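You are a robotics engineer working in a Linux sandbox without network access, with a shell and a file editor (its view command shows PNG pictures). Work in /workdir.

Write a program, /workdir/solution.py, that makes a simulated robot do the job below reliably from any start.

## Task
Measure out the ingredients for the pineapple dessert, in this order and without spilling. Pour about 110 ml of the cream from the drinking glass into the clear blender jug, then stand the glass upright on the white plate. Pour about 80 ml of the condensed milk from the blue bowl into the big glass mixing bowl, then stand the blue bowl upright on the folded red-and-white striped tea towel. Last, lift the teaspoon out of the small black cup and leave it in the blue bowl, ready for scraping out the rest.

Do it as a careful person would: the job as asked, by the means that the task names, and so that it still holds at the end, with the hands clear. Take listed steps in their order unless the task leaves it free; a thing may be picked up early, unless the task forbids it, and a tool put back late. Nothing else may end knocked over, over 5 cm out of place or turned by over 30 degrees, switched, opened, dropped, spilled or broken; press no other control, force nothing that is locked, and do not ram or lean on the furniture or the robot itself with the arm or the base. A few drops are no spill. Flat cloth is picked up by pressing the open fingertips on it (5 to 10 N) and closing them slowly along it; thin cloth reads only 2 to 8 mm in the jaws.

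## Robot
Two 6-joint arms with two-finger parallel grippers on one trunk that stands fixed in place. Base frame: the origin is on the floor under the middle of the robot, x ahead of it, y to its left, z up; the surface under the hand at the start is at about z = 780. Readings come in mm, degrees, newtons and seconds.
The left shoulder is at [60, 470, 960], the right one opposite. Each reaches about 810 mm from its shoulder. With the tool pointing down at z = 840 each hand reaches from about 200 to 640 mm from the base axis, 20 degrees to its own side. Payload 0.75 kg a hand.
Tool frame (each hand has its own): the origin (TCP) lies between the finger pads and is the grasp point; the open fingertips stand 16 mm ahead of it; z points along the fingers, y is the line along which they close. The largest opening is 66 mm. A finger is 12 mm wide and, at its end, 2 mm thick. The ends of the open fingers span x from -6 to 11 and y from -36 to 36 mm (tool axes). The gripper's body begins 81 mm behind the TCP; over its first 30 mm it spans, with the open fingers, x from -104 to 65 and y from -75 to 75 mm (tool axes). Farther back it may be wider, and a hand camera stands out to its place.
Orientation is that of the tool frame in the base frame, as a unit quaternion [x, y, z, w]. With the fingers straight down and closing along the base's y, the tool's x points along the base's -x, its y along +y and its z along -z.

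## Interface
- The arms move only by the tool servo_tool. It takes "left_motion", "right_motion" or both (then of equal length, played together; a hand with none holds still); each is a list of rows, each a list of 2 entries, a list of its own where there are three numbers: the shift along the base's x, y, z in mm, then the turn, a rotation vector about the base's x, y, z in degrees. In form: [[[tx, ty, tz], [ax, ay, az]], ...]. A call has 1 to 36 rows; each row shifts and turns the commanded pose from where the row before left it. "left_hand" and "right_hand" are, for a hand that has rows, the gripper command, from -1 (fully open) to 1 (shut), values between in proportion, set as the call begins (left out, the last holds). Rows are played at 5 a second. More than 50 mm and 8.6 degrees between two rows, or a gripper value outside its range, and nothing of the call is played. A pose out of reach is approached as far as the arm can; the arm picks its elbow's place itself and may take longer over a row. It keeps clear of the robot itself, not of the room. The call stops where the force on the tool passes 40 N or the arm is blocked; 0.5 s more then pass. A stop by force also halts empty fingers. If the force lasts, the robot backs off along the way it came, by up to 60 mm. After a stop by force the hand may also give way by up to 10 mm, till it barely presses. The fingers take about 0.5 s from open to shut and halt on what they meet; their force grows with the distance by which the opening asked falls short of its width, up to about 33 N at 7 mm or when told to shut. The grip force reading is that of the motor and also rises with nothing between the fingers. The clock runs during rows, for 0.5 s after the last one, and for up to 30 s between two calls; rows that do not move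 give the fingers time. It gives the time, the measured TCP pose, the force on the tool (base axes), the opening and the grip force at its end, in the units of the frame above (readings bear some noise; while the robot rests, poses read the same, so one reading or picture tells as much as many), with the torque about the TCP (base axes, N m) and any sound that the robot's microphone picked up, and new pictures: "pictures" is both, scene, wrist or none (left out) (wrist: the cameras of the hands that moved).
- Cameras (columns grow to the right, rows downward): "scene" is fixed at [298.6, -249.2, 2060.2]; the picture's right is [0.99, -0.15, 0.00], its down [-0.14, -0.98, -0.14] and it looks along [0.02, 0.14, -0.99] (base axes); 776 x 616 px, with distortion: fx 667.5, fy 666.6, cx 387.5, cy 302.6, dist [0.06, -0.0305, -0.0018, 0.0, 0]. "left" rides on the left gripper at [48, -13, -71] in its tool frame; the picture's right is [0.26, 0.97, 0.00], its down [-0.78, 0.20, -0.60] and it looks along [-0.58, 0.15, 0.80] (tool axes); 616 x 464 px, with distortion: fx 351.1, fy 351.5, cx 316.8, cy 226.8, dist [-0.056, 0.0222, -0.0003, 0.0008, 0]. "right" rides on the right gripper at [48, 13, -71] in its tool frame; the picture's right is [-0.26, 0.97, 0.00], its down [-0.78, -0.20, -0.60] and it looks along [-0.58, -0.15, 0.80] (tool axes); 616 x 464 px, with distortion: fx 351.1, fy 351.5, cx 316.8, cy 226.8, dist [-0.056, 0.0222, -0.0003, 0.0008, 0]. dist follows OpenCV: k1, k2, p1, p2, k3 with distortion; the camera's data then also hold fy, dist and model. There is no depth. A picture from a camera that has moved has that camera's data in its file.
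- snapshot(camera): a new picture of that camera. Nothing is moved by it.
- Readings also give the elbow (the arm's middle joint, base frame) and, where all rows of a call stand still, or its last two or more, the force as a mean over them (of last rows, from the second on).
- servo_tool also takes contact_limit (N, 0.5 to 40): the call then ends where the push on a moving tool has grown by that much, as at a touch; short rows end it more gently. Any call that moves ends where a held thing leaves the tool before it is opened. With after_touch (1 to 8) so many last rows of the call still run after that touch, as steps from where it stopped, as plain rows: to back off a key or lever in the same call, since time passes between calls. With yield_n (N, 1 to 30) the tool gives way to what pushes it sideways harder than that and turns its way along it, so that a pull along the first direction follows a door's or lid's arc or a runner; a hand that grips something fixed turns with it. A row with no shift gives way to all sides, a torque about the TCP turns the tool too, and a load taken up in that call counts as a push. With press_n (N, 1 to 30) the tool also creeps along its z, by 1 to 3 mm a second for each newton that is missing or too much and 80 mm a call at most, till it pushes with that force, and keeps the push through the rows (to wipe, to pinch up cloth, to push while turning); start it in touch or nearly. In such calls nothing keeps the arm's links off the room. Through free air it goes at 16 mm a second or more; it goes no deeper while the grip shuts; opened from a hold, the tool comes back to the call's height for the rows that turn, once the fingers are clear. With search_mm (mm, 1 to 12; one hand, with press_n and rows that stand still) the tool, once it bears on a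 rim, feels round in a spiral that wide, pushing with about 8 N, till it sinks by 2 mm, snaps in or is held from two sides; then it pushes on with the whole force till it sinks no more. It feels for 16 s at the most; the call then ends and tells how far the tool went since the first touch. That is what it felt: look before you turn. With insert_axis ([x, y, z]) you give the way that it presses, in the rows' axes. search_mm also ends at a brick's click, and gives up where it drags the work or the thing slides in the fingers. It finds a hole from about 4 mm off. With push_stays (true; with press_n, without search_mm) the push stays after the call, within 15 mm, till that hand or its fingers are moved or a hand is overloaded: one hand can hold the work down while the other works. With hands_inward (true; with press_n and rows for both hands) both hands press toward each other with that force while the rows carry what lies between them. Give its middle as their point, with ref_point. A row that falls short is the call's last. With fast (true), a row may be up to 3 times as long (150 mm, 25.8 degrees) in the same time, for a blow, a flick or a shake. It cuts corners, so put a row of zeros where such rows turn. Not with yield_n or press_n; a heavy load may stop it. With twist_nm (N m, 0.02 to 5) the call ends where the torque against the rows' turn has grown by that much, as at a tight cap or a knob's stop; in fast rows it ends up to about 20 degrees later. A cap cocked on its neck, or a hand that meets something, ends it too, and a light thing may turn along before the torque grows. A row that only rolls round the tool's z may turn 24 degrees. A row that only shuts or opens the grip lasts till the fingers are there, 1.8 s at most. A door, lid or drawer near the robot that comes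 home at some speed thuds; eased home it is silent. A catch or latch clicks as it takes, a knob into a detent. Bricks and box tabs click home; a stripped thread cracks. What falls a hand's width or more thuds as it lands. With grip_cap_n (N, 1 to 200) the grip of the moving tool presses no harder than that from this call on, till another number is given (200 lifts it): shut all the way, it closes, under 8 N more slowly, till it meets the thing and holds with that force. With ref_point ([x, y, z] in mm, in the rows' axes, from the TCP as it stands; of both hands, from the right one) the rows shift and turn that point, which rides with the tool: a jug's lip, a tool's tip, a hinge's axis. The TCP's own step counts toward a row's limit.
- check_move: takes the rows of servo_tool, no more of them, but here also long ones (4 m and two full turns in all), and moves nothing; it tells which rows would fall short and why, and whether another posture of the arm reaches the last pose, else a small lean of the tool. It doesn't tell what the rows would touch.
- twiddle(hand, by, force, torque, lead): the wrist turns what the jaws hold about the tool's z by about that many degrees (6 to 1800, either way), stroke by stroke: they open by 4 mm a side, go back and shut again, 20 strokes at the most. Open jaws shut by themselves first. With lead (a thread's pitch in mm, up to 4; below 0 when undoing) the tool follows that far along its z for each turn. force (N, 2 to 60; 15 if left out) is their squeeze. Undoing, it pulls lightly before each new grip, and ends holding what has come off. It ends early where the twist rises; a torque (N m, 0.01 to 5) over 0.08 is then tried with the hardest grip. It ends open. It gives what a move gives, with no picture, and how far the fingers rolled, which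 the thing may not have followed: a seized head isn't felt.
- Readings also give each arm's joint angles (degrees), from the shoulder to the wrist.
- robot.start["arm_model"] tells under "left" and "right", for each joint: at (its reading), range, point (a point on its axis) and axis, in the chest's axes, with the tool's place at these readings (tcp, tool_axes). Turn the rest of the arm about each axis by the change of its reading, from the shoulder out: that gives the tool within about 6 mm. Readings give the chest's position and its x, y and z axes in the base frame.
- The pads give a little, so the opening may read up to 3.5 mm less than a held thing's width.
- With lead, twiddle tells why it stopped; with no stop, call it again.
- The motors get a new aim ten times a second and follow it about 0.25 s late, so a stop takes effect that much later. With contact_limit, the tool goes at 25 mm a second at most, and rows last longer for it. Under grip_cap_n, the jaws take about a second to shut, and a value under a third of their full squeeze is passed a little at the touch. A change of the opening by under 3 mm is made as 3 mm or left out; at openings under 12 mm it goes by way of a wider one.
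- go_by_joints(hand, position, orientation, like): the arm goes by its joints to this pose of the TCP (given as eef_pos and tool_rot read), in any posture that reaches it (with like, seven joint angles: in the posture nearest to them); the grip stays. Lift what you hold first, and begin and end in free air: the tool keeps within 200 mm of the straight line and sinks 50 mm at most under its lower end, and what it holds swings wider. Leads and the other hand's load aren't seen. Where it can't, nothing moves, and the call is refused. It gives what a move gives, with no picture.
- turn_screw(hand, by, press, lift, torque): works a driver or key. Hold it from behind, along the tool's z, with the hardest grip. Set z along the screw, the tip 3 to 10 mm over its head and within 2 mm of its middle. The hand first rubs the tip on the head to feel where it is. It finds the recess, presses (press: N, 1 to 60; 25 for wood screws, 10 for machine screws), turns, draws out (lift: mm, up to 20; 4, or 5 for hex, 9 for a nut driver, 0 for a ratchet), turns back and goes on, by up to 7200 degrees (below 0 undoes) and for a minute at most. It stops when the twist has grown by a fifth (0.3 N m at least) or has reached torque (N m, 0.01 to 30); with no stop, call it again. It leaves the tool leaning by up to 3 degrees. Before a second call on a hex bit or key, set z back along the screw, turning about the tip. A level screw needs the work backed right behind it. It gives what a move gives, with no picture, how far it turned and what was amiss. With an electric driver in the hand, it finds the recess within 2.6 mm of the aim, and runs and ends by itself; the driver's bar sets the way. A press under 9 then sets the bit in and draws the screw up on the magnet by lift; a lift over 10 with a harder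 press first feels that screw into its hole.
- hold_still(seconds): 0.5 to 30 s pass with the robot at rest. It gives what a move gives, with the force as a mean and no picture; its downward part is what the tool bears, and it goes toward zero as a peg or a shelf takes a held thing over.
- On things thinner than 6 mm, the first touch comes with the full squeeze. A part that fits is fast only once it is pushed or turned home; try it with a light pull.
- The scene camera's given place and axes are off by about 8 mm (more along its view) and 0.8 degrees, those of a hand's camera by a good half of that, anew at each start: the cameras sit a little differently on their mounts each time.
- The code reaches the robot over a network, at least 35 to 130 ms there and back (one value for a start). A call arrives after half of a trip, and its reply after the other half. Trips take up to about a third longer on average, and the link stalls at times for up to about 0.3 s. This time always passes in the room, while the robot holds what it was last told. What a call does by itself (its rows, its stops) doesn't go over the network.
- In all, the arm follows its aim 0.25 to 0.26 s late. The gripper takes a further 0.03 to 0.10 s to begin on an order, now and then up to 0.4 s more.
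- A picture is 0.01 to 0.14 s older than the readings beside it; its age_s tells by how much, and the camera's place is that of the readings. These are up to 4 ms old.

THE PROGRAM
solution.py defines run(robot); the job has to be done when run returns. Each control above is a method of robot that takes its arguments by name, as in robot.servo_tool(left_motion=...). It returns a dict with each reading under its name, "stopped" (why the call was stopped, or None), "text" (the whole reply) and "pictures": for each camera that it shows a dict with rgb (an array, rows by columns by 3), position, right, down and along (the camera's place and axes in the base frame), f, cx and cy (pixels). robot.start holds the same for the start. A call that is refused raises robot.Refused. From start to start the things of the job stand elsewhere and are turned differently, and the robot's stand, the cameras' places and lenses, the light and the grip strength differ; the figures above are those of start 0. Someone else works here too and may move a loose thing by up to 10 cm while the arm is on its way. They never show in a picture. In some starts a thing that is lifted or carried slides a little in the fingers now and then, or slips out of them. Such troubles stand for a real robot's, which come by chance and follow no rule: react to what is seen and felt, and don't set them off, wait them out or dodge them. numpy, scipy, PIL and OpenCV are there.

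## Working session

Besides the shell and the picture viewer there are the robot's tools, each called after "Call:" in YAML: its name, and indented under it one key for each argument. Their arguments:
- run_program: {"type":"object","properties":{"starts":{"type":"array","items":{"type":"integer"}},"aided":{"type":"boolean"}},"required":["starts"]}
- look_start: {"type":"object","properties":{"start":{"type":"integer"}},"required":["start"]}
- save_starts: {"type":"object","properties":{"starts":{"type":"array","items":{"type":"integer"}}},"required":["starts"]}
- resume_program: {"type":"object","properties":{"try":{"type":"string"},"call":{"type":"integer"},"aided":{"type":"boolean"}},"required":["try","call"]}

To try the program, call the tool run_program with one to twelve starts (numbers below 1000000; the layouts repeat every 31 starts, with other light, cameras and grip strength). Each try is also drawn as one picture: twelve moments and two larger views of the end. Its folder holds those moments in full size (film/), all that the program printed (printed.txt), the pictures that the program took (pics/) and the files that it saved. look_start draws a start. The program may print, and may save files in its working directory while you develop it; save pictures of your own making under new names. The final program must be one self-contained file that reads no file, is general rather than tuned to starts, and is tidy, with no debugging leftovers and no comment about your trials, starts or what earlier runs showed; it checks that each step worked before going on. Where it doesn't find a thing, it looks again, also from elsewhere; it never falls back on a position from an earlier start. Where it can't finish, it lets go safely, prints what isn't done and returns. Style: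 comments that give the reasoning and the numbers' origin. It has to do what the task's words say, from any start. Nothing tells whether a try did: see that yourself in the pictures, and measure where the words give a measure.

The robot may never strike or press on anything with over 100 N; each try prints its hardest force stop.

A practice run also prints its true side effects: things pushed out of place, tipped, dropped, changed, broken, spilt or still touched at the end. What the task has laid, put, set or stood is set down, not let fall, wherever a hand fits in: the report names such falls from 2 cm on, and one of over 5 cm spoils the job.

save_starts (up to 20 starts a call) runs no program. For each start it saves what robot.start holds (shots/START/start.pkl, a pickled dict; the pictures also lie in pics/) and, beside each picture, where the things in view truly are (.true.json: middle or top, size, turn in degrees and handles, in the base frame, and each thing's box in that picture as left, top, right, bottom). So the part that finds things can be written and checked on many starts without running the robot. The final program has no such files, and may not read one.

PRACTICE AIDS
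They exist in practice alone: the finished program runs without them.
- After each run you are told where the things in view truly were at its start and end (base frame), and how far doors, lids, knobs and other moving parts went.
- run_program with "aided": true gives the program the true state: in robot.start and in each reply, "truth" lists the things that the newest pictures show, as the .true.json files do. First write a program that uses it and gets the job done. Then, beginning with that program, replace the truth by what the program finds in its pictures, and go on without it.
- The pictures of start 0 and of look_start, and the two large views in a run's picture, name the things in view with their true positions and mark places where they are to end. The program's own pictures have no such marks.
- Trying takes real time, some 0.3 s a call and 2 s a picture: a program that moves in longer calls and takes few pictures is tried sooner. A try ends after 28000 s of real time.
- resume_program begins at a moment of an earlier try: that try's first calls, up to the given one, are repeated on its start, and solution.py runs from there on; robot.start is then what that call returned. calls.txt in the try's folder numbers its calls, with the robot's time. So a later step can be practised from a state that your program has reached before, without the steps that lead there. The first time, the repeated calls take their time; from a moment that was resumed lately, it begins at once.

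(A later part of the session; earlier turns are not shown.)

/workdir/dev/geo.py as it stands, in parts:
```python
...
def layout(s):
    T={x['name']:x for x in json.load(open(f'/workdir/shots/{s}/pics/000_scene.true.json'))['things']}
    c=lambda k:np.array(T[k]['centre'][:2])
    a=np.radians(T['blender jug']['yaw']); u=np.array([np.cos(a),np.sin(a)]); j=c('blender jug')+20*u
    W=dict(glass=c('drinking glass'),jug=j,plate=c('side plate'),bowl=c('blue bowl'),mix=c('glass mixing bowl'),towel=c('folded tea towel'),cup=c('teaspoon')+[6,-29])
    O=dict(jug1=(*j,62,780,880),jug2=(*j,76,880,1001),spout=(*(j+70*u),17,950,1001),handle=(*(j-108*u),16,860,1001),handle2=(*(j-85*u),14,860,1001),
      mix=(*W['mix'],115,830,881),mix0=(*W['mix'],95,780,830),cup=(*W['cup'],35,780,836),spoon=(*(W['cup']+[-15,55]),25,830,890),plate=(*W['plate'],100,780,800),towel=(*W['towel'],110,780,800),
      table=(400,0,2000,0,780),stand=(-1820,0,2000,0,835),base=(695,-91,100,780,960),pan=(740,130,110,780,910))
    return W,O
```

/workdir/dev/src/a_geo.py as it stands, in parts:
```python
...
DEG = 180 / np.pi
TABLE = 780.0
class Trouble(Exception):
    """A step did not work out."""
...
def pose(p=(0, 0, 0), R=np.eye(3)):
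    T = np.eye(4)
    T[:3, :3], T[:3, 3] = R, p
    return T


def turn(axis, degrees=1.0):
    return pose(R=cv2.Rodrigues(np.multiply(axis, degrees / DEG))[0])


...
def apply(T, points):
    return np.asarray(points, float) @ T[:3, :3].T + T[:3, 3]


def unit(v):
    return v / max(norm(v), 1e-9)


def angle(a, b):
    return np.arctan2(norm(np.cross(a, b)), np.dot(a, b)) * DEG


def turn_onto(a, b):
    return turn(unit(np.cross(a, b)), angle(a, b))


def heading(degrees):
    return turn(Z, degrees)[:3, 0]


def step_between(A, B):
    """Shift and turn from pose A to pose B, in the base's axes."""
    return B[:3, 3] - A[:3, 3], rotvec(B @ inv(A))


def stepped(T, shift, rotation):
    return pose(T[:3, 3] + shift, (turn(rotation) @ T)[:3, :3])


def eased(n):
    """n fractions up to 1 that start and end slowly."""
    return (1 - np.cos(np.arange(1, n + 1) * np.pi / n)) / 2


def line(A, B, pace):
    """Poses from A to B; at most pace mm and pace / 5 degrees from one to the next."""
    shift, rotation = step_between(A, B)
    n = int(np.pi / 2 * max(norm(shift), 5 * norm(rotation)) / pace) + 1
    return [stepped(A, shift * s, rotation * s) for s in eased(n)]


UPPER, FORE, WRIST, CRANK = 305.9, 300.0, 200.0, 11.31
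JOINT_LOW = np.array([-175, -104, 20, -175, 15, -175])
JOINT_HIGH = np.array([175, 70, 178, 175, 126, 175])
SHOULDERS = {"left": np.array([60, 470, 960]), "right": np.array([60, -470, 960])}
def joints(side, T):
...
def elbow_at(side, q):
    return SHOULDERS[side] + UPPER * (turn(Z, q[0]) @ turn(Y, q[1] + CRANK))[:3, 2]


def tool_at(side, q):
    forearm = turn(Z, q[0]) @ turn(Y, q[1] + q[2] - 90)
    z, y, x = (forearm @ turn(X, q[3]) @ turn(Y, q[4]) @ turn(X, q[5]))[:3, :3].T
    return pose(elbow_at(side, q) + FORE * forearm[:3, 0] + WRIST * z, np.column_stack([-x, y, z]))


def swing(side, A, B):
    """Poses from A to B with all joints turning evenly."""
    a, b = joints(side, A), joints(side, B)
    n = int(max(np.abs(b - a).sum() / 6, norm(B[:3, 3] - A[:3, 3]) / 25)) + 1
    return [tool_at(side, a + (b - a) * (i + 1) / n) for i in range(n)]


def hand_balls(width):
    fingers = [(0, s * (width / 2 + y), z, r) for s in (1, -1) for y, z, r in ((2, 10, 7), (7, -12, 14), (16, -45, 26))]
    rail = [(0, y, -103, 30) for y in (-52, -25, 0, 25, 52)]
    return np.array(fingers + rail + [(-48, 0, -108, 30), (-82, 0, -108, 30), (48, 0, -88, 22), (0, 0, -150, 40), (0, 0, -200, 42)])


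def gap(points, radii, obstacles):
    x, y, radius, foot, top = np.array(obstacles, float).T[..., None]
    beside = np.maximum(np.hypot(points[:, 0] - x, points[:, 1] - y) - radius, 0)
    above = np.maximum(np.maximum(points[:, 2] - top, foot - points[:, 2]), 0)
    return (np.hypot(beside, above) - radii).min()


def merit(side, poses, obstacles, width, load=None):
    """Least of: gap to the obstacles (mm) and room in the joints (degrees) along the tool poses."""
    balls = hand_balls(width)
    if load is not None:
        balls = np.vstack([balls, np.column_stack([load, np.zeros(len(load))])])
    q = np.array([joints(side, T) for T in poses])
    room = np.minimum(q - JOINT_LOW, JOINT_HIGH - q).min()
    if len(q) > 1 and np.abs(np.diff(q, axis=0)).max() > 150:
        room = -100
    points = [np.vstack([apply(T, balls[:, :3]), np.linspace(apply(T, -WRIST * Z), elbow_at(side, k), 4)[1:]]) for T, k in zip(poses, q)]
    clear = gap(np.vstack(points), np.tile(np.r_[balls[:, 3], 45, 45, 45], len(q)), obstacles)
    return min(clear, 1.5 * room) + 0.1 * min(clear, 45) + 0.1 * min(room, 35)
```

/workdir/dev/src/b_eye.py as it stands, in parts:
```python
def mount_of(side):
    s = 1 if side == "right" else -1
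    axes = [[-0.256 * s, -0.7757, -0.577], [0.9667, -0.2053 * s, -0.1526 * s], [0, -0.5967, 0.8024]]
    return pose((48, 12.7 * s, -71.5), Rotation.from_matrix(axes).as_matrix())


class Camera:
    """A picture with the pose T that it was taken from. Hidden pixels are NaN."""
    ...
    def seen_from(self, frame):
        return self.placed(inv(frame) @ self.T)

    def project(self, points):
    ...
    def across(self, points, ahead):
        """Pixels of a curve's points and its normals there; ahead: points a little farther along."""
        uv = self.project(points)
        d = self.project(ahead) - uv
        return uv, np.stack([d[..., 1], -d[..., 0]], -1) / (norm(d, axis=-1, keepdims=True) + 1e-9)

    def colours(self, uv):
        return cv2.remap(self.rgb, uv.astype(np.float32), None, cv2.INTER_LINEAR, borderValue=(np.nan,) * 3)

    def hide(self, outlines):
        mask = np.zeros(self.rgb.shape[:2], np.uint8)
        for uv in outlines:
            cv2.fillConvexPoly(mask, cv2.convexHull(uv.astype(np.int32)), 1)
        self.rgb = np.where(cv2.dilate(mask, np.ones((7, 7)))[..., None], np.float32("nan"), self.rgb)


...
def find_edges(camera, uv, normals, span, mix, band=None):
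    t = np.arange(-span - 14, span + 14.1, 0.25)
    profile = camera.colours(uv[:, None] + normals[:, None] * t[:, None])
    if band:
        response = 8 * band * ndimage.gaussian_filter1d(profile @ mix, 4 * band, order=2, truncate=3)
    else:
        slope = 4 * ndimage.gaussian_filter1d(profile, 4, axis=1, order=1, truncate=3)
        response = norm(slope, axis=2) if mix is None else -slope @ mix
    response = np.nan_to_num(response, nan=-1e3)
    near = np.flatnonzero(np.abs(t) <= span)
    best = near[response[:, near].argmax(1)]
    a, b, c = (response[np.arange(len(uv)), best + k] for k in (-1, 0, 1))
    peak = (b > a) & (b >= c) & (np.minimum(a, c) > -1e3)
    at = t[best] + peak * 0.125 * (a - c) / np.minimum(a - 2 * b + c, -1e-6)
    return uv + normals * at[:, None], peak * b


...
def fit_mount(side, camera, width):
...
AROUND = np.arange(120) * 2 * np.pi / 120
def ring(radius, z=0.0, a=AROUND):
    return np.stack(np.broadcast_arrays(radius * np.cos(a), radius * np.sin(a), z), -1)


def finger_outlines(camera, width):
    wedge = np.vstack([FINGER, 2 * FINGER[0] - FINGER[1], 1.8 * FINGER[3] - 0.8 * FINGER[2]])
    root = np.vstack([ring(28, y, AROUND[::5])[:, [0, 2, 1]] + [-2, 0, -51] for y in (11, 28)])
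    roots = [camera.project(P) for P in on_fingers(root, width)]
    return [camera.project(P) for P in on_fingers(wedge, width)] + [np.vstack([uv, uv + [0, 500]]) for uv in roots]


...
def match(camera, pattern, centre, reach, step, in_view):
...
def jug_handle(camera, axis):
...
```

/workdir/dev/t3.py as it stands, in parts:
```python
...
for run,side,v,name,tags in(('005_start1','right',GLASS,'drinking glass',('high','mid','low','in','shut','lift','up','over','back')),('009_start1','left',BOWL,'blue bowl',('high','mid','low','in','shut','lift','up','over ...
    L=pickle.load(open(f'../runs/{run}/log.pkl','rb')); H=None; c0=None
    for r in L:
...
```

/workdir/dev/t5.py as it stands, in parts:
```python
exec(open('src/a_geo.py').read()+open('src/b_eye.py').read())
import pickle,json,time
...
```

```bash
cd /workdir/dev; cat > src/c_vessel.py <<'E'


@dataclass
class Vessel:
    thing: Thing
    side: str
    receiver: Thing
    stand: Thing
    stand_z: float
    millilitres: float
    rim: float
    foot: float
    depths: tuple
    radii: tuple
    rim_mix: tuple
    rim_band: float
    rim_pattern: list
    pool_mix: tuple
    grip_radius: float
    grip_depth: float
    grip_side: int
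    flare: float
    lip: float
    yaws: range
    look_from: float
    hold: float

    @property
    def height(self):
        return self.thing.top - TABLE

    def inside(self, depth):
        return np.interp(depth, self.depths, self.radii)

    def volume(self, level):
        depth = np.linspace(level, self.depths[-1], 100)
        return np.mean(np.pi * self.inside(depth) ** 2) * (depth[-1] - level) / 1000

    def tilt_keeping(self, volume):
        tilts = np.arange(1.0, 90)
        depth = np.linspace(0, self.depths[-1], 200)
        r = self.inside(depth)
        chord = np.clip((r[0] - depth / np.tan(tilts / DEG)[:, None]) / r, -1, 1)
        kept = (r**2 * (np.arccos(chord) - chord * np.sqrt(1 - chord**2))).mean(1) * depth[-1] / 1000
        return np.interp(-volume, -kept, tilts)

    def shore(self, level, slope, a=AROUND):
        depth = level
        for _ in range(5):
            depth = level - self.inside(depth) * (slope[0] * np.cos(a) + slope[1] * np.sin(a))
        return ring(self.inside(depth), -depth, a)

    def outline(self):
        return np.vstack([ring(r, -self.height * s, AROUND[::8]) for s, r in zip((0, 0.5, 1), np.linspace(self.rim + 1, self.foot, 3))])

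    def grip(self, lift=0.0):
        s = self.grip_side
        downward = pose(R=np.column_stack([s * Y, s * X, -Z]))
        return pose(-self.grip_radius * X) @ turn(Y, -self.flare) @ pose((lift - self.grip_depth) * Z) @ downward @ turn(Y, 35)


CREAM = Vessel(
    GLASS, "right", JUG, PLATE, stand_z=789, millilitres=110, rim=38.2, foot=35, depths=(0, 84), radii=(36.9, 33.0),
    rim_mix=GREY, rim_band=1.2, rim_pattern=[(0, LIGHT, ((42, 38.2), (34.4, 38.2)), 0.3)], pool_mix=None,
    grip_radius=37, grip_depth=10, grip_side=-1, flare=0, lip=25, yaws=range(10, 121, 5), look_from=175, hold=6,
)
MILK = Vessel(
    BOWL, "left", MIXING_BOWL, TOWEL, stand_z=798, millilitres=80, rim=66.5, foot=42, depths=(0, 21, 54), radii=(63, 55, 38),
    rim_mix=(-1, 0, 1), rim_band=0, rim_pattern=[(0, BLUE, ((64, 69),), 0.6)], pool_mix=(1, 0, -0.3),
    grip_radius=64, grip_depth=13, grip_side=1, flare=20, lip=0, yaws=range(-90, 21, 5), look_from=260, hold=10,
)


@dataclass
class Sighting:
    V: np.ndarray
    level: float
    up: np.ndarray
    rim_share: float
    pool_share: float


def seen_inside(vessel, camera, points):
    flare = (vessel.inside(-points[:, 2] - 2) - vessel.inside(2 - points[:, 2])) / 4
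    to_camera = camera.T[:3, 3] - points
    inward = -(to_camera[:, :2] * points[:, :2]).sum(1) / norm(points[:, :2], axis=1)
    return (inward + flare * to_camera[:, 2]) / norm(to_camera, axis=1) > 0.06


def fit_vessel(vessel, camera, V, up, level, standing, spans):
    def placed(x):
        return V @ pose(x[:3]) @ turn([x[3], x[4], 0])

    def slope(x):
        return x[6:] / DEG * (not standing)

    def curves(x, a=AROUND):
        return [ring(vessel.rim, 0.0, a)] + ([vessel.shore(x[5], slope(x), a)] if level else [])

    def off_level(x):
        u = up @ placed(x)[:3, :3]
        return (u[:2] / u[2] + slope(x)) * DEG * bool(standing or level)

    x = np.r_[np.zeros(5), level or 0, 0, 0]
    x[6:] = -off_level(x)
    guess = x.copy()
    for span in spans:
        eye, edges = camera.seen_from(placed(x)), []
        band = vessel.rim_band and max(1, vessel.rim_band * eye.f[0] / norm(eye.T[:3, 3]))
        looks = [(vessel.rim_mix, band), (vessel.pool_mix, 0)]
        for points, ahead, (mix, band) in zip(curves(x), curves(x, AROUND + 0.01), looks):
            uv, normals = eye.across(points, ahead)
            found, strength = find_edges(eye, uv, -normals, span, mix, band)
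            good = strength > max(2.0, 0.25 * np.percentile(strength, 90))
            good &= seen_inside(vessel, eye, points - 2 * Z) | bool(band)
            edges.append((found, normals * good[:, None] / 0.3, good))

        def misfit(x):
            eye = camera.seen_from(placed(x))
            return np.concatenate([((eye.project(P) - found) * w).sum(1) for P, (found, w, _) in zip(curves(x), edges)] + [(x - guess) / 8, off_level(x) / 2])

        fit = least_squares(misfit, x, loss="cauchy", f_scale=span * 0.7, max_nfev=12)
        x = fit.x
    errors = fit.fun[:-10].reshape(len(edges), -1)
    shares = [(good & (np.abs(e) < 3)).mean() for e, (_, _, good) in zip(errors, edges)] + [0]
    return Sighting(placed(x), x[5], unit(placed(x)[:3, :3] @ np.r_[-slope(x), 1]), *shares[:2])


def find_level(vessel, camera, V, up):
    eye = camera.seen_from(V)
    u = up @ V[:3, :3]
    slopes = -u[:2] / u[2] + np.mgrid[-4:5:2, -4:5:2].reshape(2, -1).T / DEG
    shifts = np.mgrid[-4:5, -4:5, :1].reshape(3, -1).T[:, None]
    best = (-np.inf,)
    for level in np.arange(8, vessel.depths[-1] - 3, 1.0):
        points = vessel.shore(level, -u[:2] / u[2], AROUND[::2])
        points = points[seen_inside(vessel, eye, points)]
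        if not len(points):
            continue
        inner, outer = (eye.colours(eye.project(points * [k, k, 1] + shifts)) for k in (0.975, 1.025))
        contrast = norm(inner - outer, axis=2) if vessel.pool_mix is None else (inner - outer) @ vessel.pool_mix
        score = np.nan_to_num(np.clip(contrast / 35, -1, 1)).sum(1)
        best = max(best, (score.max(), level, score.argmax()))
    return best[1]


def sight_vessel(vessel, camera, V, up, reach, standing, gauge=True):
    pattern, step = (vessel.thing.pattern, 2) if reach > 30 else (vessel.rim_pattern, 1)
    eye = camera.seen_from(V)
    centre, _ = max((match(eye, pattern, z * Z, reach, step, 1) for z in range(-12, 13, 3)), key=lambda m: m[1])
    seen = fit_vessel(vessel, camera, V @ pose(centre), up, None, standing, (10, 5, 3))
    if not gauge:
        return seen
    return fit_vessel(vessel, camera, seen.V, up, find_level(vessel, camera, seen.V, up), standing, (10, 5, 3, 2))
E
cat > src/d_job.py <<'E'


class Hand:
    def __init__(self, robot, side):
        self.robot, self.side = robot, side
        self.note(robot.start)
        self.aim = self.reading
        self.lean = np.eye(4)
        self.mount = fit_mount(side, Camera(robot.start["pictures"][side]), self.width)
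        self.held = None

    def note(self, reply):
        self.reading = pose(reply[self.side + "_eef_pos"], Rotation.from_quat(reply[self.side + "_tool_rot"]).as_matrix())
        self.width = reply[self.side + "_width"]

    @property
    def at(self):
        return self.reading @ self.lean

    @property
    def up(self):
        return self.at[2, :3]

    def level_by(self, up):
        self.lean = turn_onto(up, self.reading[2, :3])

    def play(self, aims, opening=None, still=0):
        aims = list(aims)
        aims += (aims or [self.aim])[-1:] * still
        for first in range(0, len(aims), 36):
            part = aims[first : first + 36]
            rows = [np.array(step_between(a, b)).tolist() for a, b in zip([self.aim] + part, part)]
            order = {self.side + "_motion": rows}
            if opening is not None:
                order[self.side + "_hand"] = 1 - opening / 33
            reply = self.robot.servo_tool(**order)
            self.note(reply)
            self.aim = self.reading if reply["stopped"] else part[-1]
            if reply["stopped"]:
                kind = Dropped if self.held is not None and self.width < 1 else Trouble
                raise kind(f"the {self.side} arm stopped: {reply['stopped']}")

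    def follow(self, poses, **options):
        shift, rotation = step_between(self.at, self.aim @ self.lean)
        shift, rotation = unit(shift) * min(norm(shift), 40), unit(rotation) * min(norm(rotation), 9)
        aims = [stepped(T, shift, rotation) @ inv(self.lean) for T in poses]
        self.play(line(self.aim, aims[0], 35) + aims[1:], **options)

    def trace(self, poses, **options):
        shift, rotation = step_between(poses[0], self.at)
        self.follow([stepped(T, shift * s, rotation * s) for T, s in zip(poses[1:], 1 - eased(len(poses) - 1))], **options)

    def reach(self, goal, pace, within=2.0, **options):
        for _ in range(4):
            self.follow(line(self.at, goal, pace), still=1, **options)
            shift, rotation = step_between(self.at, goal)
            if norm(shift) < within and norm(rotation) < within / 2:
                break

    def wait(self, seconds):
        self.note(self.robot.hold_still(seconds=seconds))

    def look(self):
        camera = Camera(self.robot.snapshot(camera=self.side)["pictures"][self.side]).placed(self.mount)
        camera.hide(finger_outlines(camera, self.width))
        return camera

    def bulk(self):
        balls = hand_balls(self.width)
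        elbow = elbow_at(self.side, joints(self.side, self.reading))
        arm = np.vstack([np.linspace(apply(self.reading, -WRIST * Z), elbow, 8), np.linspace(elbow, SHOULDERS[self.side], 8)])
        load = np.empty((0, 3)) if self.held is None else apply(self.at, self.held)
        return np.vstack([apply(self.at, balls[:, :3]), arm]), np.r_[balls[:, 3], [45] * len(arm)], load


def raised(T, height):
    return pose(height * Z) @ T


def upright(place, z, yaw):
    return pose((*place[:2], z)) @ turn(Z, yaw)


def yaw_of(T):
    return np.arctan2(T[1, 0], T[0, 0]) * DEG


def squared(V):
    """A held vessel's pose in the tool frame, spun so that the fingers are at its -x."""
    x, y, _ = -inv(V)[:3, 3]
    return V @ turn(Z, np.arctan2(y, x) * DEG)


class Job:
    def __init__(self, robot):
        self.robot = robot
        self.hands = {side: Hand(robot, side) for side in SHOULDERS}
        self.places = {}
        self.handle = None
        self.scene_error = np.zeros(3)
        self.in_hand = None

    def scene(self):
        camera = Camera(self.robot.snapshot(camera="scene")["pictures"]["scene"]).seen_from(pose(self.scene_error))
        for hand in self.hands.values():
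            centres, radii, load = hand.bulk()
            camera.hide([camera.project(ring(r + 10, a=AROUND[::8]) + c) for c, r in zip(centres, radii)])
            if len(load):
                camera.hide([camera.project(load)])
        return camera

    def survey(self, things):
        camera, missing = self.scene(), []
        for thing in things:
            place, score = match(camera, thing.pattern, np.array([460, -60, thing.top]), (300, 580), 2, 0.8)
            log("survey", thing.name, place, score)
            if score < 0.5:
                missing.append(thing)
                continue
            self.places[thing.name] = place
            if thing is JUG:
                self.handle = jug_handle(camera, place)
        return missing

    def obstacles(self, *left_out):
        solids = [(0, 0, 5000, 0, TABLE), (-1820, 0, 2000, 0, 835)]
        for thing in THINGS:
            if thing in left_out or thing.name not in self.places:
                continue
            place = self.places[thing.name]
            solids += [(*place[:2], *solid) for solid in thing.solids]
            if thing is JUG:
                solids += [(*(place + r * heading(self.handle))[:2], 16, foot, 1001) for r, foot in ((108, 880), (85, 860), (-70, 950))]
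            if thing is CUP:
                solids.append((*place[:2], 60, 850, 890))
        return solids

    def travel(self, hand, goal, opening=None):
        start, goal = hand.aim, goal @ inv(hand.lean)
        ways = []
        for first in (0, 50, 100, 160):
            for last in (0, 50, 100, 160):
                A, B = raised(start, first), raised(goal, last)
                if all(norm(tool_at(hand.side, joints(hand.side, T))[:3, 3] - T[:3, 3]) < 1 and joints(hand.side, T)[4] < 126 for T, h in ((A, first), (B, last)) if h):
                    way = line(start, A, 35) + swing(hand.side, A, B) + line(B, goal, 35)
                    ways.append((min(clearance(hand.side, way[1:], self.obstacles(), 66), 60) - (first + last) / 20, way))
        score, way = max(ways, key=lambda w: w[0])
        log("travel", score)
        hand.play(way, opening=opening, still=1)

    def park(self, hand):
        out = 1 if hand.side == "left" else -1
        self.travel(hand, tool_at(hand.side, [35 * out, -15, 95, 0, 100, 0]), opening=66)

    def best_yaw(self, vessel, poses_at, obstacles, load=None):
        score, yaw = max((merit(vessel.side, poses_at(yaw), obstacles, 33, load), yaw) for yaw in vessel.yaws)
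        log("yaw", yaw, score)
        if score < 3:
            raise Trouble(f"no free way for the {vessel.thing.name}")
        return yaw

    def view_of(self, vessel, V):
        hand = self.hands[vessel.side]
        target = apply(hand.mount, vessel.look_from * unit(np.array([0.05 * vessel.grip_side * -1, -0.27, 1])))
        R = (V @ vessel.grip())[:3, :3]
        return pose(V[:3, 3] - R @ target, R)

    def sight_standing(self, vessel, V, reach, gauge):
        hand = self.hands[vessel.side]
        seen = sight_vessel(vessel, hand.look(), inv(hand.at) @ V, hand.up, reach, True, gauge)
        log("standing", seen)
        if seen.rim_share < 0.2:
            raise Trouble(f"the {vessel.thing.name} is not where it was")
        if gauge and min(seen.rim_share, seen.pool_share) > 0.4:
            hand.level_by(seen.up)
        return pose(apply(hand.at, seen.V[:3, 3]), V[:3, :3]), seen

    def inspect(self, vessel, V):
        hand = self.hands[vessel.side]
        self.travel(hand, self.view_of(vessel, V), opening=66)
        for _ in range(3):
            V, seen = self.sight_standing(vessel, V, 130, True)
            if norm(step_between(hand.at, self.view_of(vessel, V))[0]) < 10:
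                break
            hand.reach(self.view_of(vessel, V), 30, within=6)
        return V, vessel.volume(seen.level)

    def pick(self, vessel):
        hand, thing = self.hands[vessel.side], vessel.thing
        place = self.places[thing.name]

        def poses_at(yaw):
            V = upright(place, thing.top, yaw)
            return [V @ vessel.grip(), V @ vessel.grip(45), self.view_of(vessel, V), raised(V @ vessel.grip(), 150)]

        V = upright(place, thing.top, self.best_yaw(vessel, poses_at, self.obstacles(thing)))
        V, volume = self.inspect(vessel, V)
        error = (place - V[:3, 3]) * [1, 1, 0]
        self.scene_error = self.scene_error + error
        self.places = {name: p - error for name, p in self.places.items()}
        place = V[:3, 3]
        V = upright(place, place[2], self.best_yaw(vessel, poses_at, self.obstacles(thing)))
        lifts = [55, 30, 0]
        for _ in range(12):
            hand.reach(V @ vessel.grip(lifts[0]), 20, within=2 if len(lifts) < 3 else 5, opening=33)
            V, seen = self.sight_standing(vessel, V, 130, len(lifts) == 3)
            miss = norm(step_between(hand.at, V @ vessel.grip(lifts[0]))[0])
            log("miss", lifts[0], miss, V[:3, 3])
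            if miss > 12:
                hand.reach(hand.at @ inv(vessel.grip(lifts[0])) @ vessel.grip(55), 20, within=6)
                lifts = [55, 30, 0]
            elif lifts[0]:
                lifts.pop(0)
            elif miss < 2.5:
                break
        self.places[thing.name] = V[:3, 3]
        self.in_hand = inv(vessel.grip())
        hand.play([], opening=0, still=6)
        if hand.width < 1.5:
            raise Trouble(f"the fingers missed the {thing.name}")
        self.check_hold(vessel)
        return volume

    def check_hold(self, vessel, gauge=True):
        hand = self.hands[vessel.side]
        seen = sight_vessel(vessel, hand.look(), self.in_hand, hand.up, 14, False, gauge)
        log("held", seen, vessel.volume(seen.level))
        if gauge and seen.rim_share > 0.25 and seen.pool_share > 0.2:
            self.in_hand = squared(seen.V)
            hand.level_by(seen.up)
        hand.held = apply(self.in_hand, vessel.outline())
        return seen

    def held_at(self, vessel):
        return self.hands[vessel.side].at @ self.in_hand

    def bring(self, vessel, V, pace=12, within=4.0):
        self.hands[vessel.side].reach(V @ inv(self.in_hand), pace, within)

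    def carry(self, vessel, goal):
        hand, start = self.hands[vessel.side], self.held_at(vessel)
        start = upright(start[:3, 3], start[2, 3], yaw_of(start))
        obstacles, to_tool = self.obstacles(vessel.thing), inv(self.in_hand)
        best = (-np.inf,)
        for aside in [np.zeros(3)] + [r * heading(a) for r in (40, 90) for a in range(0, 360, 45)]:
            for share in (0, 0.5):
                for height in {max(start[2, 3], goal[2, 3]) + h for h in (0, 40)}:
                    via = upright(start[:3, 3] + aside, height, yaw_of(start) + share * (yaw_of(goal) - yaw_of(start)))
                    corners = [via, upright(goal[:3, 3], height, yaw_of(goal)), goal]
                    way = [T @ to_tool for A, B in zip([start] + corners, corners) for T in line(A, B, 45)]
                    score = merit(vessel.side, way[1:], obstacles, 5, hand.held) - norm(aside) / 30 - height / 20
                    best = max(best, (score, corners, score + height / 20), key=lambda b: b[0])
        log("carry", best[2], [c[:3, 3] for c in best[1]])
        for corner in best[1]:
            self.bring(vessel, corner, 16, within=12)

    def lift(self, vessel):
        V = self.held_at(vessel)
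        V = upright(V[:3, 3], V[2, 3] + 35, yaw_of(V))
        self.bring(vessel, V, 8, within=12)
        self.check_hold(vessel)
        self.bring(vessel, V, 8)
        self.check_hold(vessel)

    def pouring_pose(self, vessel, yaw, tilt):
        place = self.places[vessel.receiver.name]
        V = turn(Z, yaw + vessel.lip) @ turn(Y, tilt) @ pose(-vessel.rim * X) @ turn(Z, -vessel.lip)
        lowest = apply(V, vessel.outline())[:, 2].min()
        return pose(place - 5 * heading(yaw + vessel.lip) + (32 - lowest) * Z) @ V

    def tip(self, vessel, yaw, onset, tilt):
        hand = self.hands[vessel.side]

        def sweep(start, end, pace, lift=0):
            n = int(abs(end - start) / pace * np.pi / 2) + 1
            hand.trace([raised(self.pouring_pose(vessel, yaw, start + (end - start) * s), lift * s) @ inv(self.in_hand) for s in np.r_[0, eased(n)]], still=1)

        def tilt_now():
            return angle(self.held_at(vessel)[:3, 2], Z)

        dry = min(onset, tilt) - 8
        sweep(0, dry, 3)
        self.bring(vessel, self.pouring_pose(vessel, yaw, dry), 6)
        self.check_hold(vessel, False)
        sweep(dry, tilt - 2, 1)
        for _ in range(4):
            short = tilt - tilt_now()
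            if short < 0.15:
                break
            V = self.held_at(vessel)
            lip = pose(apply(V, vessel.rim * heading(vessel.lip)))
            hand.follow([lip @ turn(unit(np.cross(Z, V[:3, 2])), short * s) @ inv(lip) @ hand.at for s in eased(3)], still=2)
        hand.wait(vessel.hold)
        reached = tilt_now()
        log("tipped", tilt, reached)
        self.check_hold(vessel, False)
        sweep(tilt, 0, 3, lift=15)
        self.bring(vessel, self.pouring_pose(vessel, yaw, 0), 8)
        return reached

    def pour(self, vessel, volume):
        hand = self.hands[vessel.side]
        end = vessel.tilt_keeping(volume - vessel.millilitres) + 4

        def poses_at(yaw):
            return [self.pouring_pose(vessel, yaw, tilt) @ inv(self.in_hand) for tilt in np.linspace(0, end, 6)]

        yaw = self.best_yaw(vessel, poses_at, self.obstacles(vessel.thing))
        self.carry(vessel, self.pouring_pose(vessel, yaw, 0))
        self.bring(vessel, self.pouring_pose(vessel, yaw, 0), 8)
        self.check_hold(vessel)
        self.bring(vessel, self.pouring_pose(vessel, yaw, 0), 8, within=2)
        hand.wait(3)
        now = vessel.volume(self.check_hold(vessel).level)
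        self.scene()
        log("volume standing", volume, "held", now)
        keep, offset = now - vessel.millilitres, 0
        for reserve in (3.5, 0.7, 0, 0, 0):
            if now - keep < 3:
                break
            reached = self.tip(vessel, yaw, vessel.tilt_keeping(now), vessel.tilt_keeping(keep) - reserve - offset)
            hand.wait(28)
            before, now = now, vessel.volume(self.check_hold(vessel).level)
            offset = vessel.tilt_keeping(now) - reached if before - now > 3 else offset - 1
            log("stage", before, now, "short", now - keep, "offset", offset)

    def set_down(self, vessel):
        hand = self.hands[vessel.side]
        place, top = self.places[vessel.stand.name], vessel.stand_z + vessel.height

        def poses_at(yaw):
            return [upright(place, top + h, yaw) @ inv(self.in_hand) for h in (0, 60, 150)] + [self.view_of(vessel, upright(place, top, yaw))]

        V = upright(place, top, self.best_yaw(vessel, poses_at, self.obstacles(vessel.thing, vessel.stand)))
        self.carry(vessel, raised(V, 60))
        self.scene()
        self.check_hold(vessel)
        self.bring(vessel, raised(V, 22), 8, within=3)
        self.check_hold(vessel)
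        self.bring(vessel, raised(V, 15), 8, within=3)
        sag = hand.aim[2, 3] - hand.reading[2, 3]
        for _ in range(14):
            hand.play(line(hand.aim, raised(hand.aim, -5), 3))
            eased_by = sag - (hand.aim[2, 3] - hand.reading[2, 3])
            log("down", self.held_at(vessel)[2, 3] - top, eased_by)
            if eased_by > 18:
                break
        V = self.held_at(vessel)
        V = upright(V[:3, 3], V[2, 3], yaw_of(V))
        hand.held = None
        hand.play([], opening=20, still=4)
        hand.play([], opening=33, still=2)
        hand.reach(hand.at @ inv(vessel.grip()) @ vessel.grip(60), 10, within=12)
        self.places[vessel.thing.name] = V[:3, 3]
        return self.inspect(vessel, V)[1]

    def measure_out(self, vessel):
        self.survey(THINGS)
        volume = self.pick(vessel)
        self.lift(vessel)
        self.pour(vessel, volume)
        left = self.set_down(vessel)
        log("RESULT", vessel.thing.name, volume, left, volume - left)
        self.park(self.hands[vessel.side])


def run(robot):
    job = Job(robot)
    for hand in job.hands.values():
        job.park(hand)
    for vessel in (CREAM, MILK):
        job.measure_out(vessel)
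E
python3 - <<'E'
import re
s=open('src/a_geo.py').read()
i=s.index('def merit')
s=s[:i]+'''def clearance(side, poses, obstacles, width, load=None):
    balls = hand_balls(width)
    if load is not None:
        balls = np.vstack([balls, np.column_stack([load, np.zeros(len(load))])])
    forearms = [np.linspace(apply(T, -WRIST * Z), elbow_at(side, joints(side, T)), 4)[1:] for T in poses]
    points = np.vstack([apply(T, balls[:, :3]) for T in poses] + forearms)
    return gap(points, np.r_[np.tile(balls[:, 3], len(poses)), [45] * 3 * len(poses)], obstacles)


def joint_room(side, poses):
    q = np.array([joints(side, T) for T in poses])
    if np.abs(np.diff(q, axis=0)).max(initial=0) > 150:
        return -100
    return np.minimum(q - JOINT_LOW, JOINT_HIGH - q).min()


def merit(side, poses, obstacles, width, load=None):
    clear, room = clearance(side, poses, obstacles, width, load), joint_room(side, poses)
    return min(clear, 1.5 * room, 40) + 0.1 * min(clear, 45) + 0.1 * min(room, 35)
'''
open('src/a_geo.py','w').write(s)
E
cat > src/z_dbg.py <<'E'


# ---------------- development hooks ----------------
import pickle as _pickle, traceback as _tb, sys as _sys
np.set_printoptions(precision=1, suppress=True, linewidth=220)
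_LOG = []; _NOTES = []
def _fmt(a):
    if isinstance(a, (float, np.floating)): return '%.2f' % a
    if isinstance(a, Sighting): return 'p %s ax %s lev %.2f up %s share %.2f %.2f' % (a.V[:3, 3], a.V[:3, 2] * DEG, a.level, a.up * DEG, a.rim_share, a.pool_share)
    if isinstance(a, (list, tuple)): return '[' + ' '.join(map(_fmt, a)) + ']'
    return str(a)
def log(*a):
    print('#%d' % len(_LOG), *map(_fmt, a)); _NOTES.append((len(_LOG), a[0], [x.__dict__ if isinstance(x, Sighting) else x for x in a[1:]]))
class _Proxy:
    def __init__(s, robot): s._r = robot; s.start = robot.start; s.Refused = robot.Refused; s._keep('start', {}, robot.start)
    def _keep(s, name, kw, r):
        f = _sys._getframe(2); where = []
        while f and f.f_code.co_name not in ('run', '<module>'): where.append(f.f_code.co_name); f = f.f_back
        e = {k: v for k, v in r.items() if k != 'pictures'}
        e['pictures'] = {c: dict(p, rgb=cv2.imencode('.png', p['rgb'])[1]) for c, p in (r.get('pictures') or {}).items()}
        _LOG.append(dict(call=name, kw=kw, reply=e, where='<'.join(where)))
        if r.get('stopped'): print('#%d STOPPED' % len(_LOG), r['stopped'])
        for l in r.get('text', '').split('\n'):
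            if 'sound' in l or 'reach' in l: print('#%d' % len(_LOG), l[:200])
    def __getattr__(s, name):
        def call(**kw):
            r = getattr(s._r, name)(**kw); s._keep(name, kw, r); return r
        return call
_run = run
def run(robot):
    try: _run(_Proxy(robot))
    except Exception: _tb.print_exc(file=_sys.stdout)
    _pickle.dump((_LOG, _NOTES), open('log.pkl', 'wb'))
E
cat > build.sh <<'E'
#!/bin/bash
cd /workdir/dev; cat src/[a-y]_*.py $@ src/z_dbg.py > ../solution.py; python3 -c "import ast;ast.parse(open('../solution.py').read())"
E
chmod +x build.sh; ./build.sh; wc -l ../solution.py
```

```text
880 ../solution.py
```

Call:
run_program:
  starts: [3]
  aided: true

```text
start 3: the program ran to its end; ended at 31 s after 17 calls; force stops 0; side effects: none; picture: runs/010_start3/film.png
truly, at the start (base frame, mm): drinking glass middle [484.0, -286.0, 826.0], turned 7.0 degrees; blender jug middle [430.0, -110.0, 891.0], turned -90.0 degrees; side plate middle [287.0, -421.0, 790.0], turned -5.0 degrees; blue bowl middle [460.0, 60.0, 811.0], turned -90.0 degrees; glass mixing bowl middle [470.0, 289.0, 830.0], turned 87.0 degrees; folded tea towel middle [290.0, 50.0, 788.0], turned -90.0 degrees; teaspoon middle [592.0, 74.0, 834.0], turned -75.0 degrees; filler cap middle [320.0, 650.0, 801.0], turned -90.0 degrees; blender lid middle [320.0, 650.0, 792.0], turned -90.0 degrees
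truly, at the end (base frame, mm): drinking glass middle [484.0, -286.0, 826.0], turned 7.0 degrees; blender jug middle [430.0, -110.0, 891.0], turned -90.0 degrees; side plate middle [287.0, -421.0, 790.0], turned -5.0 degrees; blue bowl middle [460.0, 60.0, 811.0], turned -90.0 degrees; glass mixing bowl middle [470.0, 289.0, 830.0], turned 87.0 degrees; folded tea towel middle [290.0, 50.0, 788.0], turned -90.0 degrees; teaspoon middle [592.0, 74.0, 834.0], turned -75.0 degrees; blender speed dial middle [607.0, -141.0, 857.0], turned to 0.0 degrees (shut 0.0, open 135.0); blender base middle [695.0, -141.0, 857.0], turned -90.0 degrees; jug safety pin middle [733.0, -141.0, 919.0], slid to -0.0 (shut 0.0, open 5.0); filler cap middle [320.0, 650.0, 801.0], turned -90.0 degrees; blender lid middle [320.0, 650.0, 792.0], turned -90.0 degrees; small black cup middle [598.0, 45.0, 808.0], turned -90.0 degrees; kitchen scale tare button middle [504.0, 665.0, 799.0], slid to -0.0 (shut 0.0, open 2.0); whisk middle [610.0, 585.0, 807.0], turned 2.0 degrees
truly, parts that move: kitchen scale tare button slides from 0 (shut) to 2 (open) mm: -0 at the start, -0 to -0 on the way, -0 at the end; blender speed dial turns from 0 (shut) to 135 (open) degrees: 0 at the start, 0 to 0 on the way, 0 at the end; jug safety pin slides from 0 (shut) to 5 (open) mm: -0 at the start, -0 to -0 on the way, -0 at the end; pulse button slides from 0 (shut) to 3 (open) mm: -0 at the start, -0 to -0 on the way, -0 at the end
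#1 travel 60.00
#2 travel 60.00
#4 survey drinking glass [ 476.7 -282.7  872. ] 0.88
#4 survey blender jug [ 422.5 -128.  1001. ] 0.77
#4 survey white plate [ 280.9 -419.3  800. ] 0.95
#4 survey blue bowl [453.5  57.9 841. ] 1.00
#4 survey mixing bowl [462.4 286.9 881. ] 0.84
#4 survey tea towel [279.3  48.1 798. ] 0.67
#4 survey black cup [589.  46. 836.] 0.82
#4 yaw 90 7.48
#4 travel -9.18
#7 standing p [-14.1   5.3  97.7] ax [ 32.9   6.7 -46.4] lev 35.62 up [ 32.9   6.7 -46.4] share 0.76 0.55
#10 standing p [-8.5  6.1 90. ] ax [ 32.6  -0.5 -47.1] lev 35.73 up [ 32.6  -0.5 -47.1] share 0.69 0.59
#10 yaw 90 5.82
#13 standing p [-20.4 -42.   38.8] ax [ 32.   -0.4 -47.5] lev 36.54 up [ 32.   -0.4 -47.5] share 0.57 0.36
#13 miss 55 7.91 [ 487.3 -291.6  873.7]
#15 standing p [-12.1 -36.9  16.1] ax [ 32.8   0.2 -47. ] lev 0.00 up [ 32.8   0.2 -47. ] share 0.31 0.00
#15 miss 30 0.72 [ 487.3 -291.6  873.7]
#18 standing p [  4.8 -35.5  -8.4] ax [ 32.8  -0.  -47. ] lev 0.00 up [ 32.8  -0.  -47. ] share 0.03 0.00
Traceback (most recent call last):
  File "solution.py", line 878, in run
    try: _run(_Proxy(robot))
         ~~~~^^^^^^^^^^^^^^^
  File "solution.py", line 847, in run
    job.measure_out(vessel)
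    ~~~~~~~~~~~~~~~^^^^^^^^
  File "solution.py", line 834, in measure_out
    volume = self.pick(vessel)
  File "solution.py", line 681, in pick
    V, seen = self.sight_standing(vessel, V, 130, len(lifts) == 3)
              ~~~~~~~~~~~~~~~~~~~^^^^^^^^^^^^^^^^^^^^^^^^^^^^^^^^^
  File "solution.py", line 648, in sight_standing
    raise Trouble(f"the {vessel.thing.name} is not where it was")
<run_path>.Trouble: the drinking glass is not where it was
```

```bash
cd /workdir/dev; cat > util.py <<'E'
import glob,pickle,json,sys,time
exec(''.join(open(f).read() for f in sorted(glob.glob('/workdir/dev/src/[a-y]_*.py'))))
np.set_printoptions(precision=1,suppress=True,linewidth=220)
def log(*a): pass
def rundir(k): return sorted(glob.glob(f'/workdir/runs/{k}*' if '_' not in k else f'/workdir/runs/{k}'))[0]
def unpic(p): return dict(p,rgb=cv2.imdecode(p['rgb'],1))
class Shot: pass
def shots(k):
    LOG,NOTES=pickle.load(open(rundir(k)+'/log.pkl','rb')); st=LOG[0]['reply']
    M={s:fit_mount(s,Camera(unpic(st['pictures'][s])),st[s+'_width']) for s in('left','right')}; out=[]; last=st
    for i,e in enumerate(LOG):
        r=e['reply']
        if 'time_s' in r: last=r
        for c,p in r['pictures'].items():
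            s=Shot(); s.i=i+1; s.side=c; s.where=e['where']; s.pic=p; s.t=last['time_s']; s.last=last; s.truth={t['name']:t for t in r.get('truth',[])}
            s.notes=[n[1:] for n in NOTES if n[0]==i+1]
            if c!='scene':
                s.T=pose(last[c+'_eef_pos'],Rotation.from_quat(last[c+'_tool_rot']).as_matrix()); s.width=last[c+'_width']; s.M=M[c]
            out.append(s)
    return out
def camof(s,hide=True):
    c=Camera(unpic(s.pic))
    if s.side=='scene': return c
    c=c.placed(s.M)
    if hide: c.hide(finger_outlines(c,s.width))
    return c
def draw(cam,curves=(),sc=1,text=''):
    im=cv2.resize(np.nan_to_num(cam.rgb,nan=60).astype(np.uint8),None,fx=sc,fy=sc,interpolation=cv2.INTER_CUBIC)
    cols=[(255,0,0),(0,255,0),(255,0,255),(255,255,0),(0,0,255)]
    for i,c in enumerate(curves):
        uv=cam.project(c) if c.shape[-1]==3 else c
        for u,v in uv:
            if np.isfinite(u) and abs(u)<5000 and abs(v)<5000: cv2.circle(im,(int(round((u+.5)*sc-.5)),int(round((v+.5)*sc-.5))),1,cols[i%5],-1)
    cv2.putText(im,text,(5,im.shape[0]-10),0,.7,(255,255,0),2)
    return im
def sheet(f,ims,n,sc=1):
    h,w=ims[0].shape[:2]
    ims=[cv2.resize(i,(int(w*sc),int(h*sc)),interpolation=cv2.INTER_AREA if sc<1 else cv2.INTER_CUBIC) for i in ims]
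    while len(ims)%n: ims.append(ims[0]*0)
    cv2.imwrite(f,np.vstack([np.hstack(ims[i:i+n]) for i in range(0,len(ims),n)])[...,::-1],[cv2.IMWRITE_JPEG_QUALITY,92])
def overlay(s,v,d,hide=False,sc=1):
    c=camof(s,hide).seen_from(d['V']); u=d['up']@d['V'][:3,:3]
    return draw(c,[ring(v.rim,0,AROUND[::2])]+([v.shore(d['level'],-u[:2]/u[2],AROUND[::2])] if d['level'] else []),sc,'#%d %.1f'%(s.i,d['level']))
E
python3 - <<'E'
import re
s=open('src/b_eye.py').read()
s=s.replace("response = 8 * band * ndimage.gaussian_filter1d(profile @ mix, 4 * band, order=2, truncate=3)","response = (3 * band) ** 2 * ndimage.gaussian_filter1d(profile @ mix, 3 * band, order=2, truncate=3.5)")
s=s.replace("t = np.arange(-span - 14, span + 14.1, 0.25)","t = np.arange(-span - 16, span + 16.1, 0.25)")
open('src/b_eye.py','w').write(s)
E
cat > t6.py <<'E'
from util import *
for s in shots('010'):
    for n in s.notes:
        if n[0]=='standing':
            d=n[1][0]; print(s.i,sight_vessel(CREAM,camof(s),d['V'],d['up'],130,True,True).__dict__)
j=Job.__new__(Job); j.places={'blender jug':np.array([430,-130,1001.]),'white plate':np.array([287,-421,800.])}; j.handle=90
class H: mount=mount_of('right')
j.hands={'right':H}
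for yaw in range(-20,181,10):
    V=upright([484,-286],872,yaw); v=CREAM; P=[V @ v.grip(), V @ v.grip(45), j.view_of(v, V), raised(V @ v.grip(), 150)]
    print(yaw,[round(clearance('right',[T],j.obstacles(),33)) for T in P],[round(joint_room('right',[T])) for T in P],joints('right',P[0]),joints('right',P[2]))
E
python3 t6.py | grep -v '^ ' | cut -c1-200
```

```text
7 {'V': array([[  0.1,  -0.8,   0.6, -14.2],
10 {'V': array([[-0. , -0.8,  0.6, -8.5],
13 {'V': array([[ -0. ,  -0.8,   0.6, -20.5],
15 {'V': array([[ -0. ,  -0.8,   0.6, -13. ],
18 {'V': array([[  0. ,  -0.8,   0.5,   3.8],
-20 [-39, -30, -5, 22] [27, 23, -1, 6] [ 35.4  42.8  69.4 -19.2  97.3 -32. ] [ 34.2  57.7  22.7 -24.7 126.6 -45.9]
-10 [-40, -30, -20, 22] [31, 29, 10, 13] [ 36.7  39.4  75.9 -23.2  91.6 -38.4] [ 36.3  48.7  40.  -26.1 115.7 -50. ]
0 [-40, -30, -30, 22] [34, 35, 19, 20] [ 37.7  35.9  82.3 -27.1  85.5 -44.4] [ 38.2  42.3  51.8 -28.1 107.2 -55.1]
10 [-40, -30, -30, 22] [38, 41, 27, 26] [ 38.3  32.5  88.6 -31.   79.  -50.2] [ 39.9  36.7  62.  -30.2  99.2 -60.2]
20 [-35, -30, -30, 22] [41, 45, 35, 33] [ 38.6  29.1  94.7 -34.8  72.3 -55.8] [ 41.3  31.3  71.3 -32.3  91.4 -65.5]
30 [-30, -30, -30, 22] [44, 49, 42, 41] [ 38.4  25.9 100.4 -38.7  65.3 -61.3] [ 42.3  26.2  79.9 -34.3  83.7 -70.8]
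40 [-9, -9, -30, 27] [43, 49, 49, 48] [ 37.6  22.9 105.7 -42.5  58.  -67. ] [ 42.8  21.2  87.9 -36.2  76.  -76.5]
50 [-5, -5, -23, 39] [36, 41, 53, 55] [ 36.3  20.1 110.4 -46.2  50.5 -73. ] [ 42.8  16.5  95.2 -37.8  68.3 -82.8]
60 [-1, -1, -15, 55] [28, 33, 45, 48] [ 34.4  17.8 114.4 -49.6  42.8 -79.6] [ 42.1  11.9 102.  -38.8  60.5 -89.9]
70 [6, 6, -12, 59] [20, 25, 38, 41] [ 31.8  15.8 117.6 -52.1  34.8 -87.3] [ 40.6   7.7 107.9 -39.   52.6 -98.3]
80 [15, 15, -3, 62] [12, 18, 30, 34] [ 28.8  14.5 119.9 -52.7  26.9 -97.1] [  38.2    3.9  113.   -37.4   44.7 -108.9]
90 [25, 25, 8, 66] [4, 10, 22, 28] [  25.4   13.7  121.   -48.7   19.1 -111.7] [  34.9    0.7  117.   -32.9   37.1 -123. ]
100 [36, 36, 21, 70] [-2, 5, 16, 13] [  21.9   13.7  121.1  -32.5   12.7 -138.3] [  30.7   -1.5  119.7  -23.4   30.7 -142.3]
110 [46, 46, 34, 74] [-4, -1, 7, -3] [ 18.5  14.3 120.1   4.7  10.6 174.2] [  26.    -2.8  121.2   -7.6   26.9 -168.3]
120 [57, 57, 47, 78] [0, 7, 12, 17] [ 15.4  15.6 117.9  34.4  14.8 134.4] [ 21.   -2.8 121.2  11.2  27.4 162.6]
130 [67, 66, 59, 82] [7, 13, 17, 30] [ 12.8  17.5 114.9  45.1  21.7 114.2] [ 16.3  -1.6 119.8  26.   31.8 137.7]
140 [67, 74, 71, 85] [14, 20, 24, 36] [ 10.8  19.8 110.9  47.7  29.3 102.5] [ 12.1   0.7 117.   34.4  38.6 119.4]
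150 [67, 78, 82, 88] [22, 27, 31, 42] [  9.4  22.6 106.3  47.3  37.1  94.3] [  8.8   3.8 113.1  38.2  46.3 105.9]
160 [67, 80, 88, 88] [30, 35, 39, 49] [  8.6  25.6 101.1  45.6  44.8  87.8] [  6.4   7.6 108.   39.3  54.3  95.7]
170 [67, 83, 95, 85] [37, 43, 47, 52] [ 8.3 28.8 95.4 43.3 52.5 82.1] [  4.9  11.8 102.1  38.8  62.2  87.4]
180 [67, 82, 100, 82] [38, 42, 54, 47] [ 8.5 32.1 89.3 40.9 60.  77. ] [ 4.1 16.4 95.4 37.5 70.  80.3]
```

```bash
cd /workdir/dev; cat > t7.py <<'E'
from util import *
import geo, dataclasses
j=Job.__new__(Job)
class H: mount=mount_of('right')
j.hands={'right':H}
def setup(s):
    W,O=geo.layout(s); T={x['name']:x for x in json.load(open(f'/workdir/shots/{s}/pics/000_scene.true.json'))['things']}
    j.places={t.name:np.r_[W[k],t.top] for t,k in zip(THINGS,('glass','jug','plate','bowl','mix','towel','cup'))}; j.handle=T['blender jug']['yaw']+180
def best(v,f,obs,sign):
    out=[]
    for yaw in range(-180,180,5):
        P=f(yaw)
        if all(joints('right',T)[5]*sign>-60 for T in P): out.append((round(merit('right',P,obs,33)),yaw))
    return max(out)
for sy,sign,lips in((-1,-1,(25,)),(-1,1,(0,25,45)),(1,1,(-25,-15))):
    v=dataclasses.replace(CREAM,grip_side=sy); R=[];Q={l:[] for l in lips};S=[]
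    for s in range(31):
        setup(s)
        def f(yaw):
            V=upright(j.places[GLASS.name],872,yaw); return [V @ v.grip(), V @ v.grip(45), j.view_of(v, V), raised(V @ v.grip(), 150)]
        R.append(best(v,f,j.obstacles(GLASS),sign))
        def f(yaw):
            V=upright(j.places[PLATE.name],881,yaw); return [V @ v.grip(), V @ v.grip(45), j.view_of(v, V), raised(V @ v.grip(), 150)]
        S.append(best(v,f,j.obstacles(GLASS),sign))
        if s%3==0:
          for l in lips:
            w=dataclasses.replace(v,lip=l)
            Q[l].append(best(w,lambda yaw:[j.pouring_pose(w,yaw,t)@turn(Y,-7)@w.grip() for t in (0,25,50,65,78)],j.obstacles(GLASS),sign))
    print(sy,sign,'pick',sorted(R)[:12],'\n   place',sorted(S)[:6])
    for l in lips: print('   pour',l,Q[l])
E
python3 t7.py
```

```text
-1 -1 pick [(7, 90), (14, 95), (15, 90), (16, 80), (24, 80), (24, 85), (26, 65), (28, 75), (30, 80), (31, 80), (31, 80), (35, 55)] 
   place [(48, 10), (48, 15), (48, 20), (48, 25), (48, 30), (48, 30)]
   pour 25 [(48, 90), (48, 95), (48, 95), (48, 95), (48, 100), (48, 100), (48, 100), (48, 100), (48, 100), (48, 100), (48, 100)]
-1 1 pick [(47, 145), (47, 150), (47, 150), (47, 150), (47, 155), (48, 145), (48, 150), (48, 150), (48, 155), (48, 165), (48, 165), (48, 165)] 
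   place [(48, 30), (48, 30), (48, 175), (48, 175), (48, 175), (48, 175)]
   pour 0 [(-8, -120), (-8, -115), (-8, -115), (-8, -115), (-8, -110), (-8, -110), (-8, -110), (-8, -110), (-8, -110), (-8, -110), (-8, -110)]
   pour 25 [(23, 170), (13, 175), (13, 175), (13, 175), (-9, 175), (-9, 175), (-1, 170), (-9, 175), (-9, 175), (17, -180), (-9, 175)]
   pour 45 [(28, 165), (28, 170), (28, 170), (28, 170), (7, 160), (7, 160), (17, 165), (7, 160), (7, 160), (28, 175), (7, 160)]
1 1 pick [(48, -15), (48, -10), (48, -10), (48, -10), (48, -10), (48, -5), (48, -5), (48, -5), (48, -5), (48, 5), (48, 5), (48, 5)] 
   place [(48, 15), (48, 20), (48, 20), (48, 25), (48, 25), (48, 25)]
   pour -25 [(48, -15), (48, -10), (48, -10), (48, -10), (48, -5), (48, -5), (48, -5), (48, -5), (48, -5), (48, -5), (48, -5)]
   pour -15 [(48, -20), (48, -10), (48, -10), (48, -10), (47, -5), (47, -5), (48, -5), (47, -5), (47, -5), (48, -5), (47, -5)]
```

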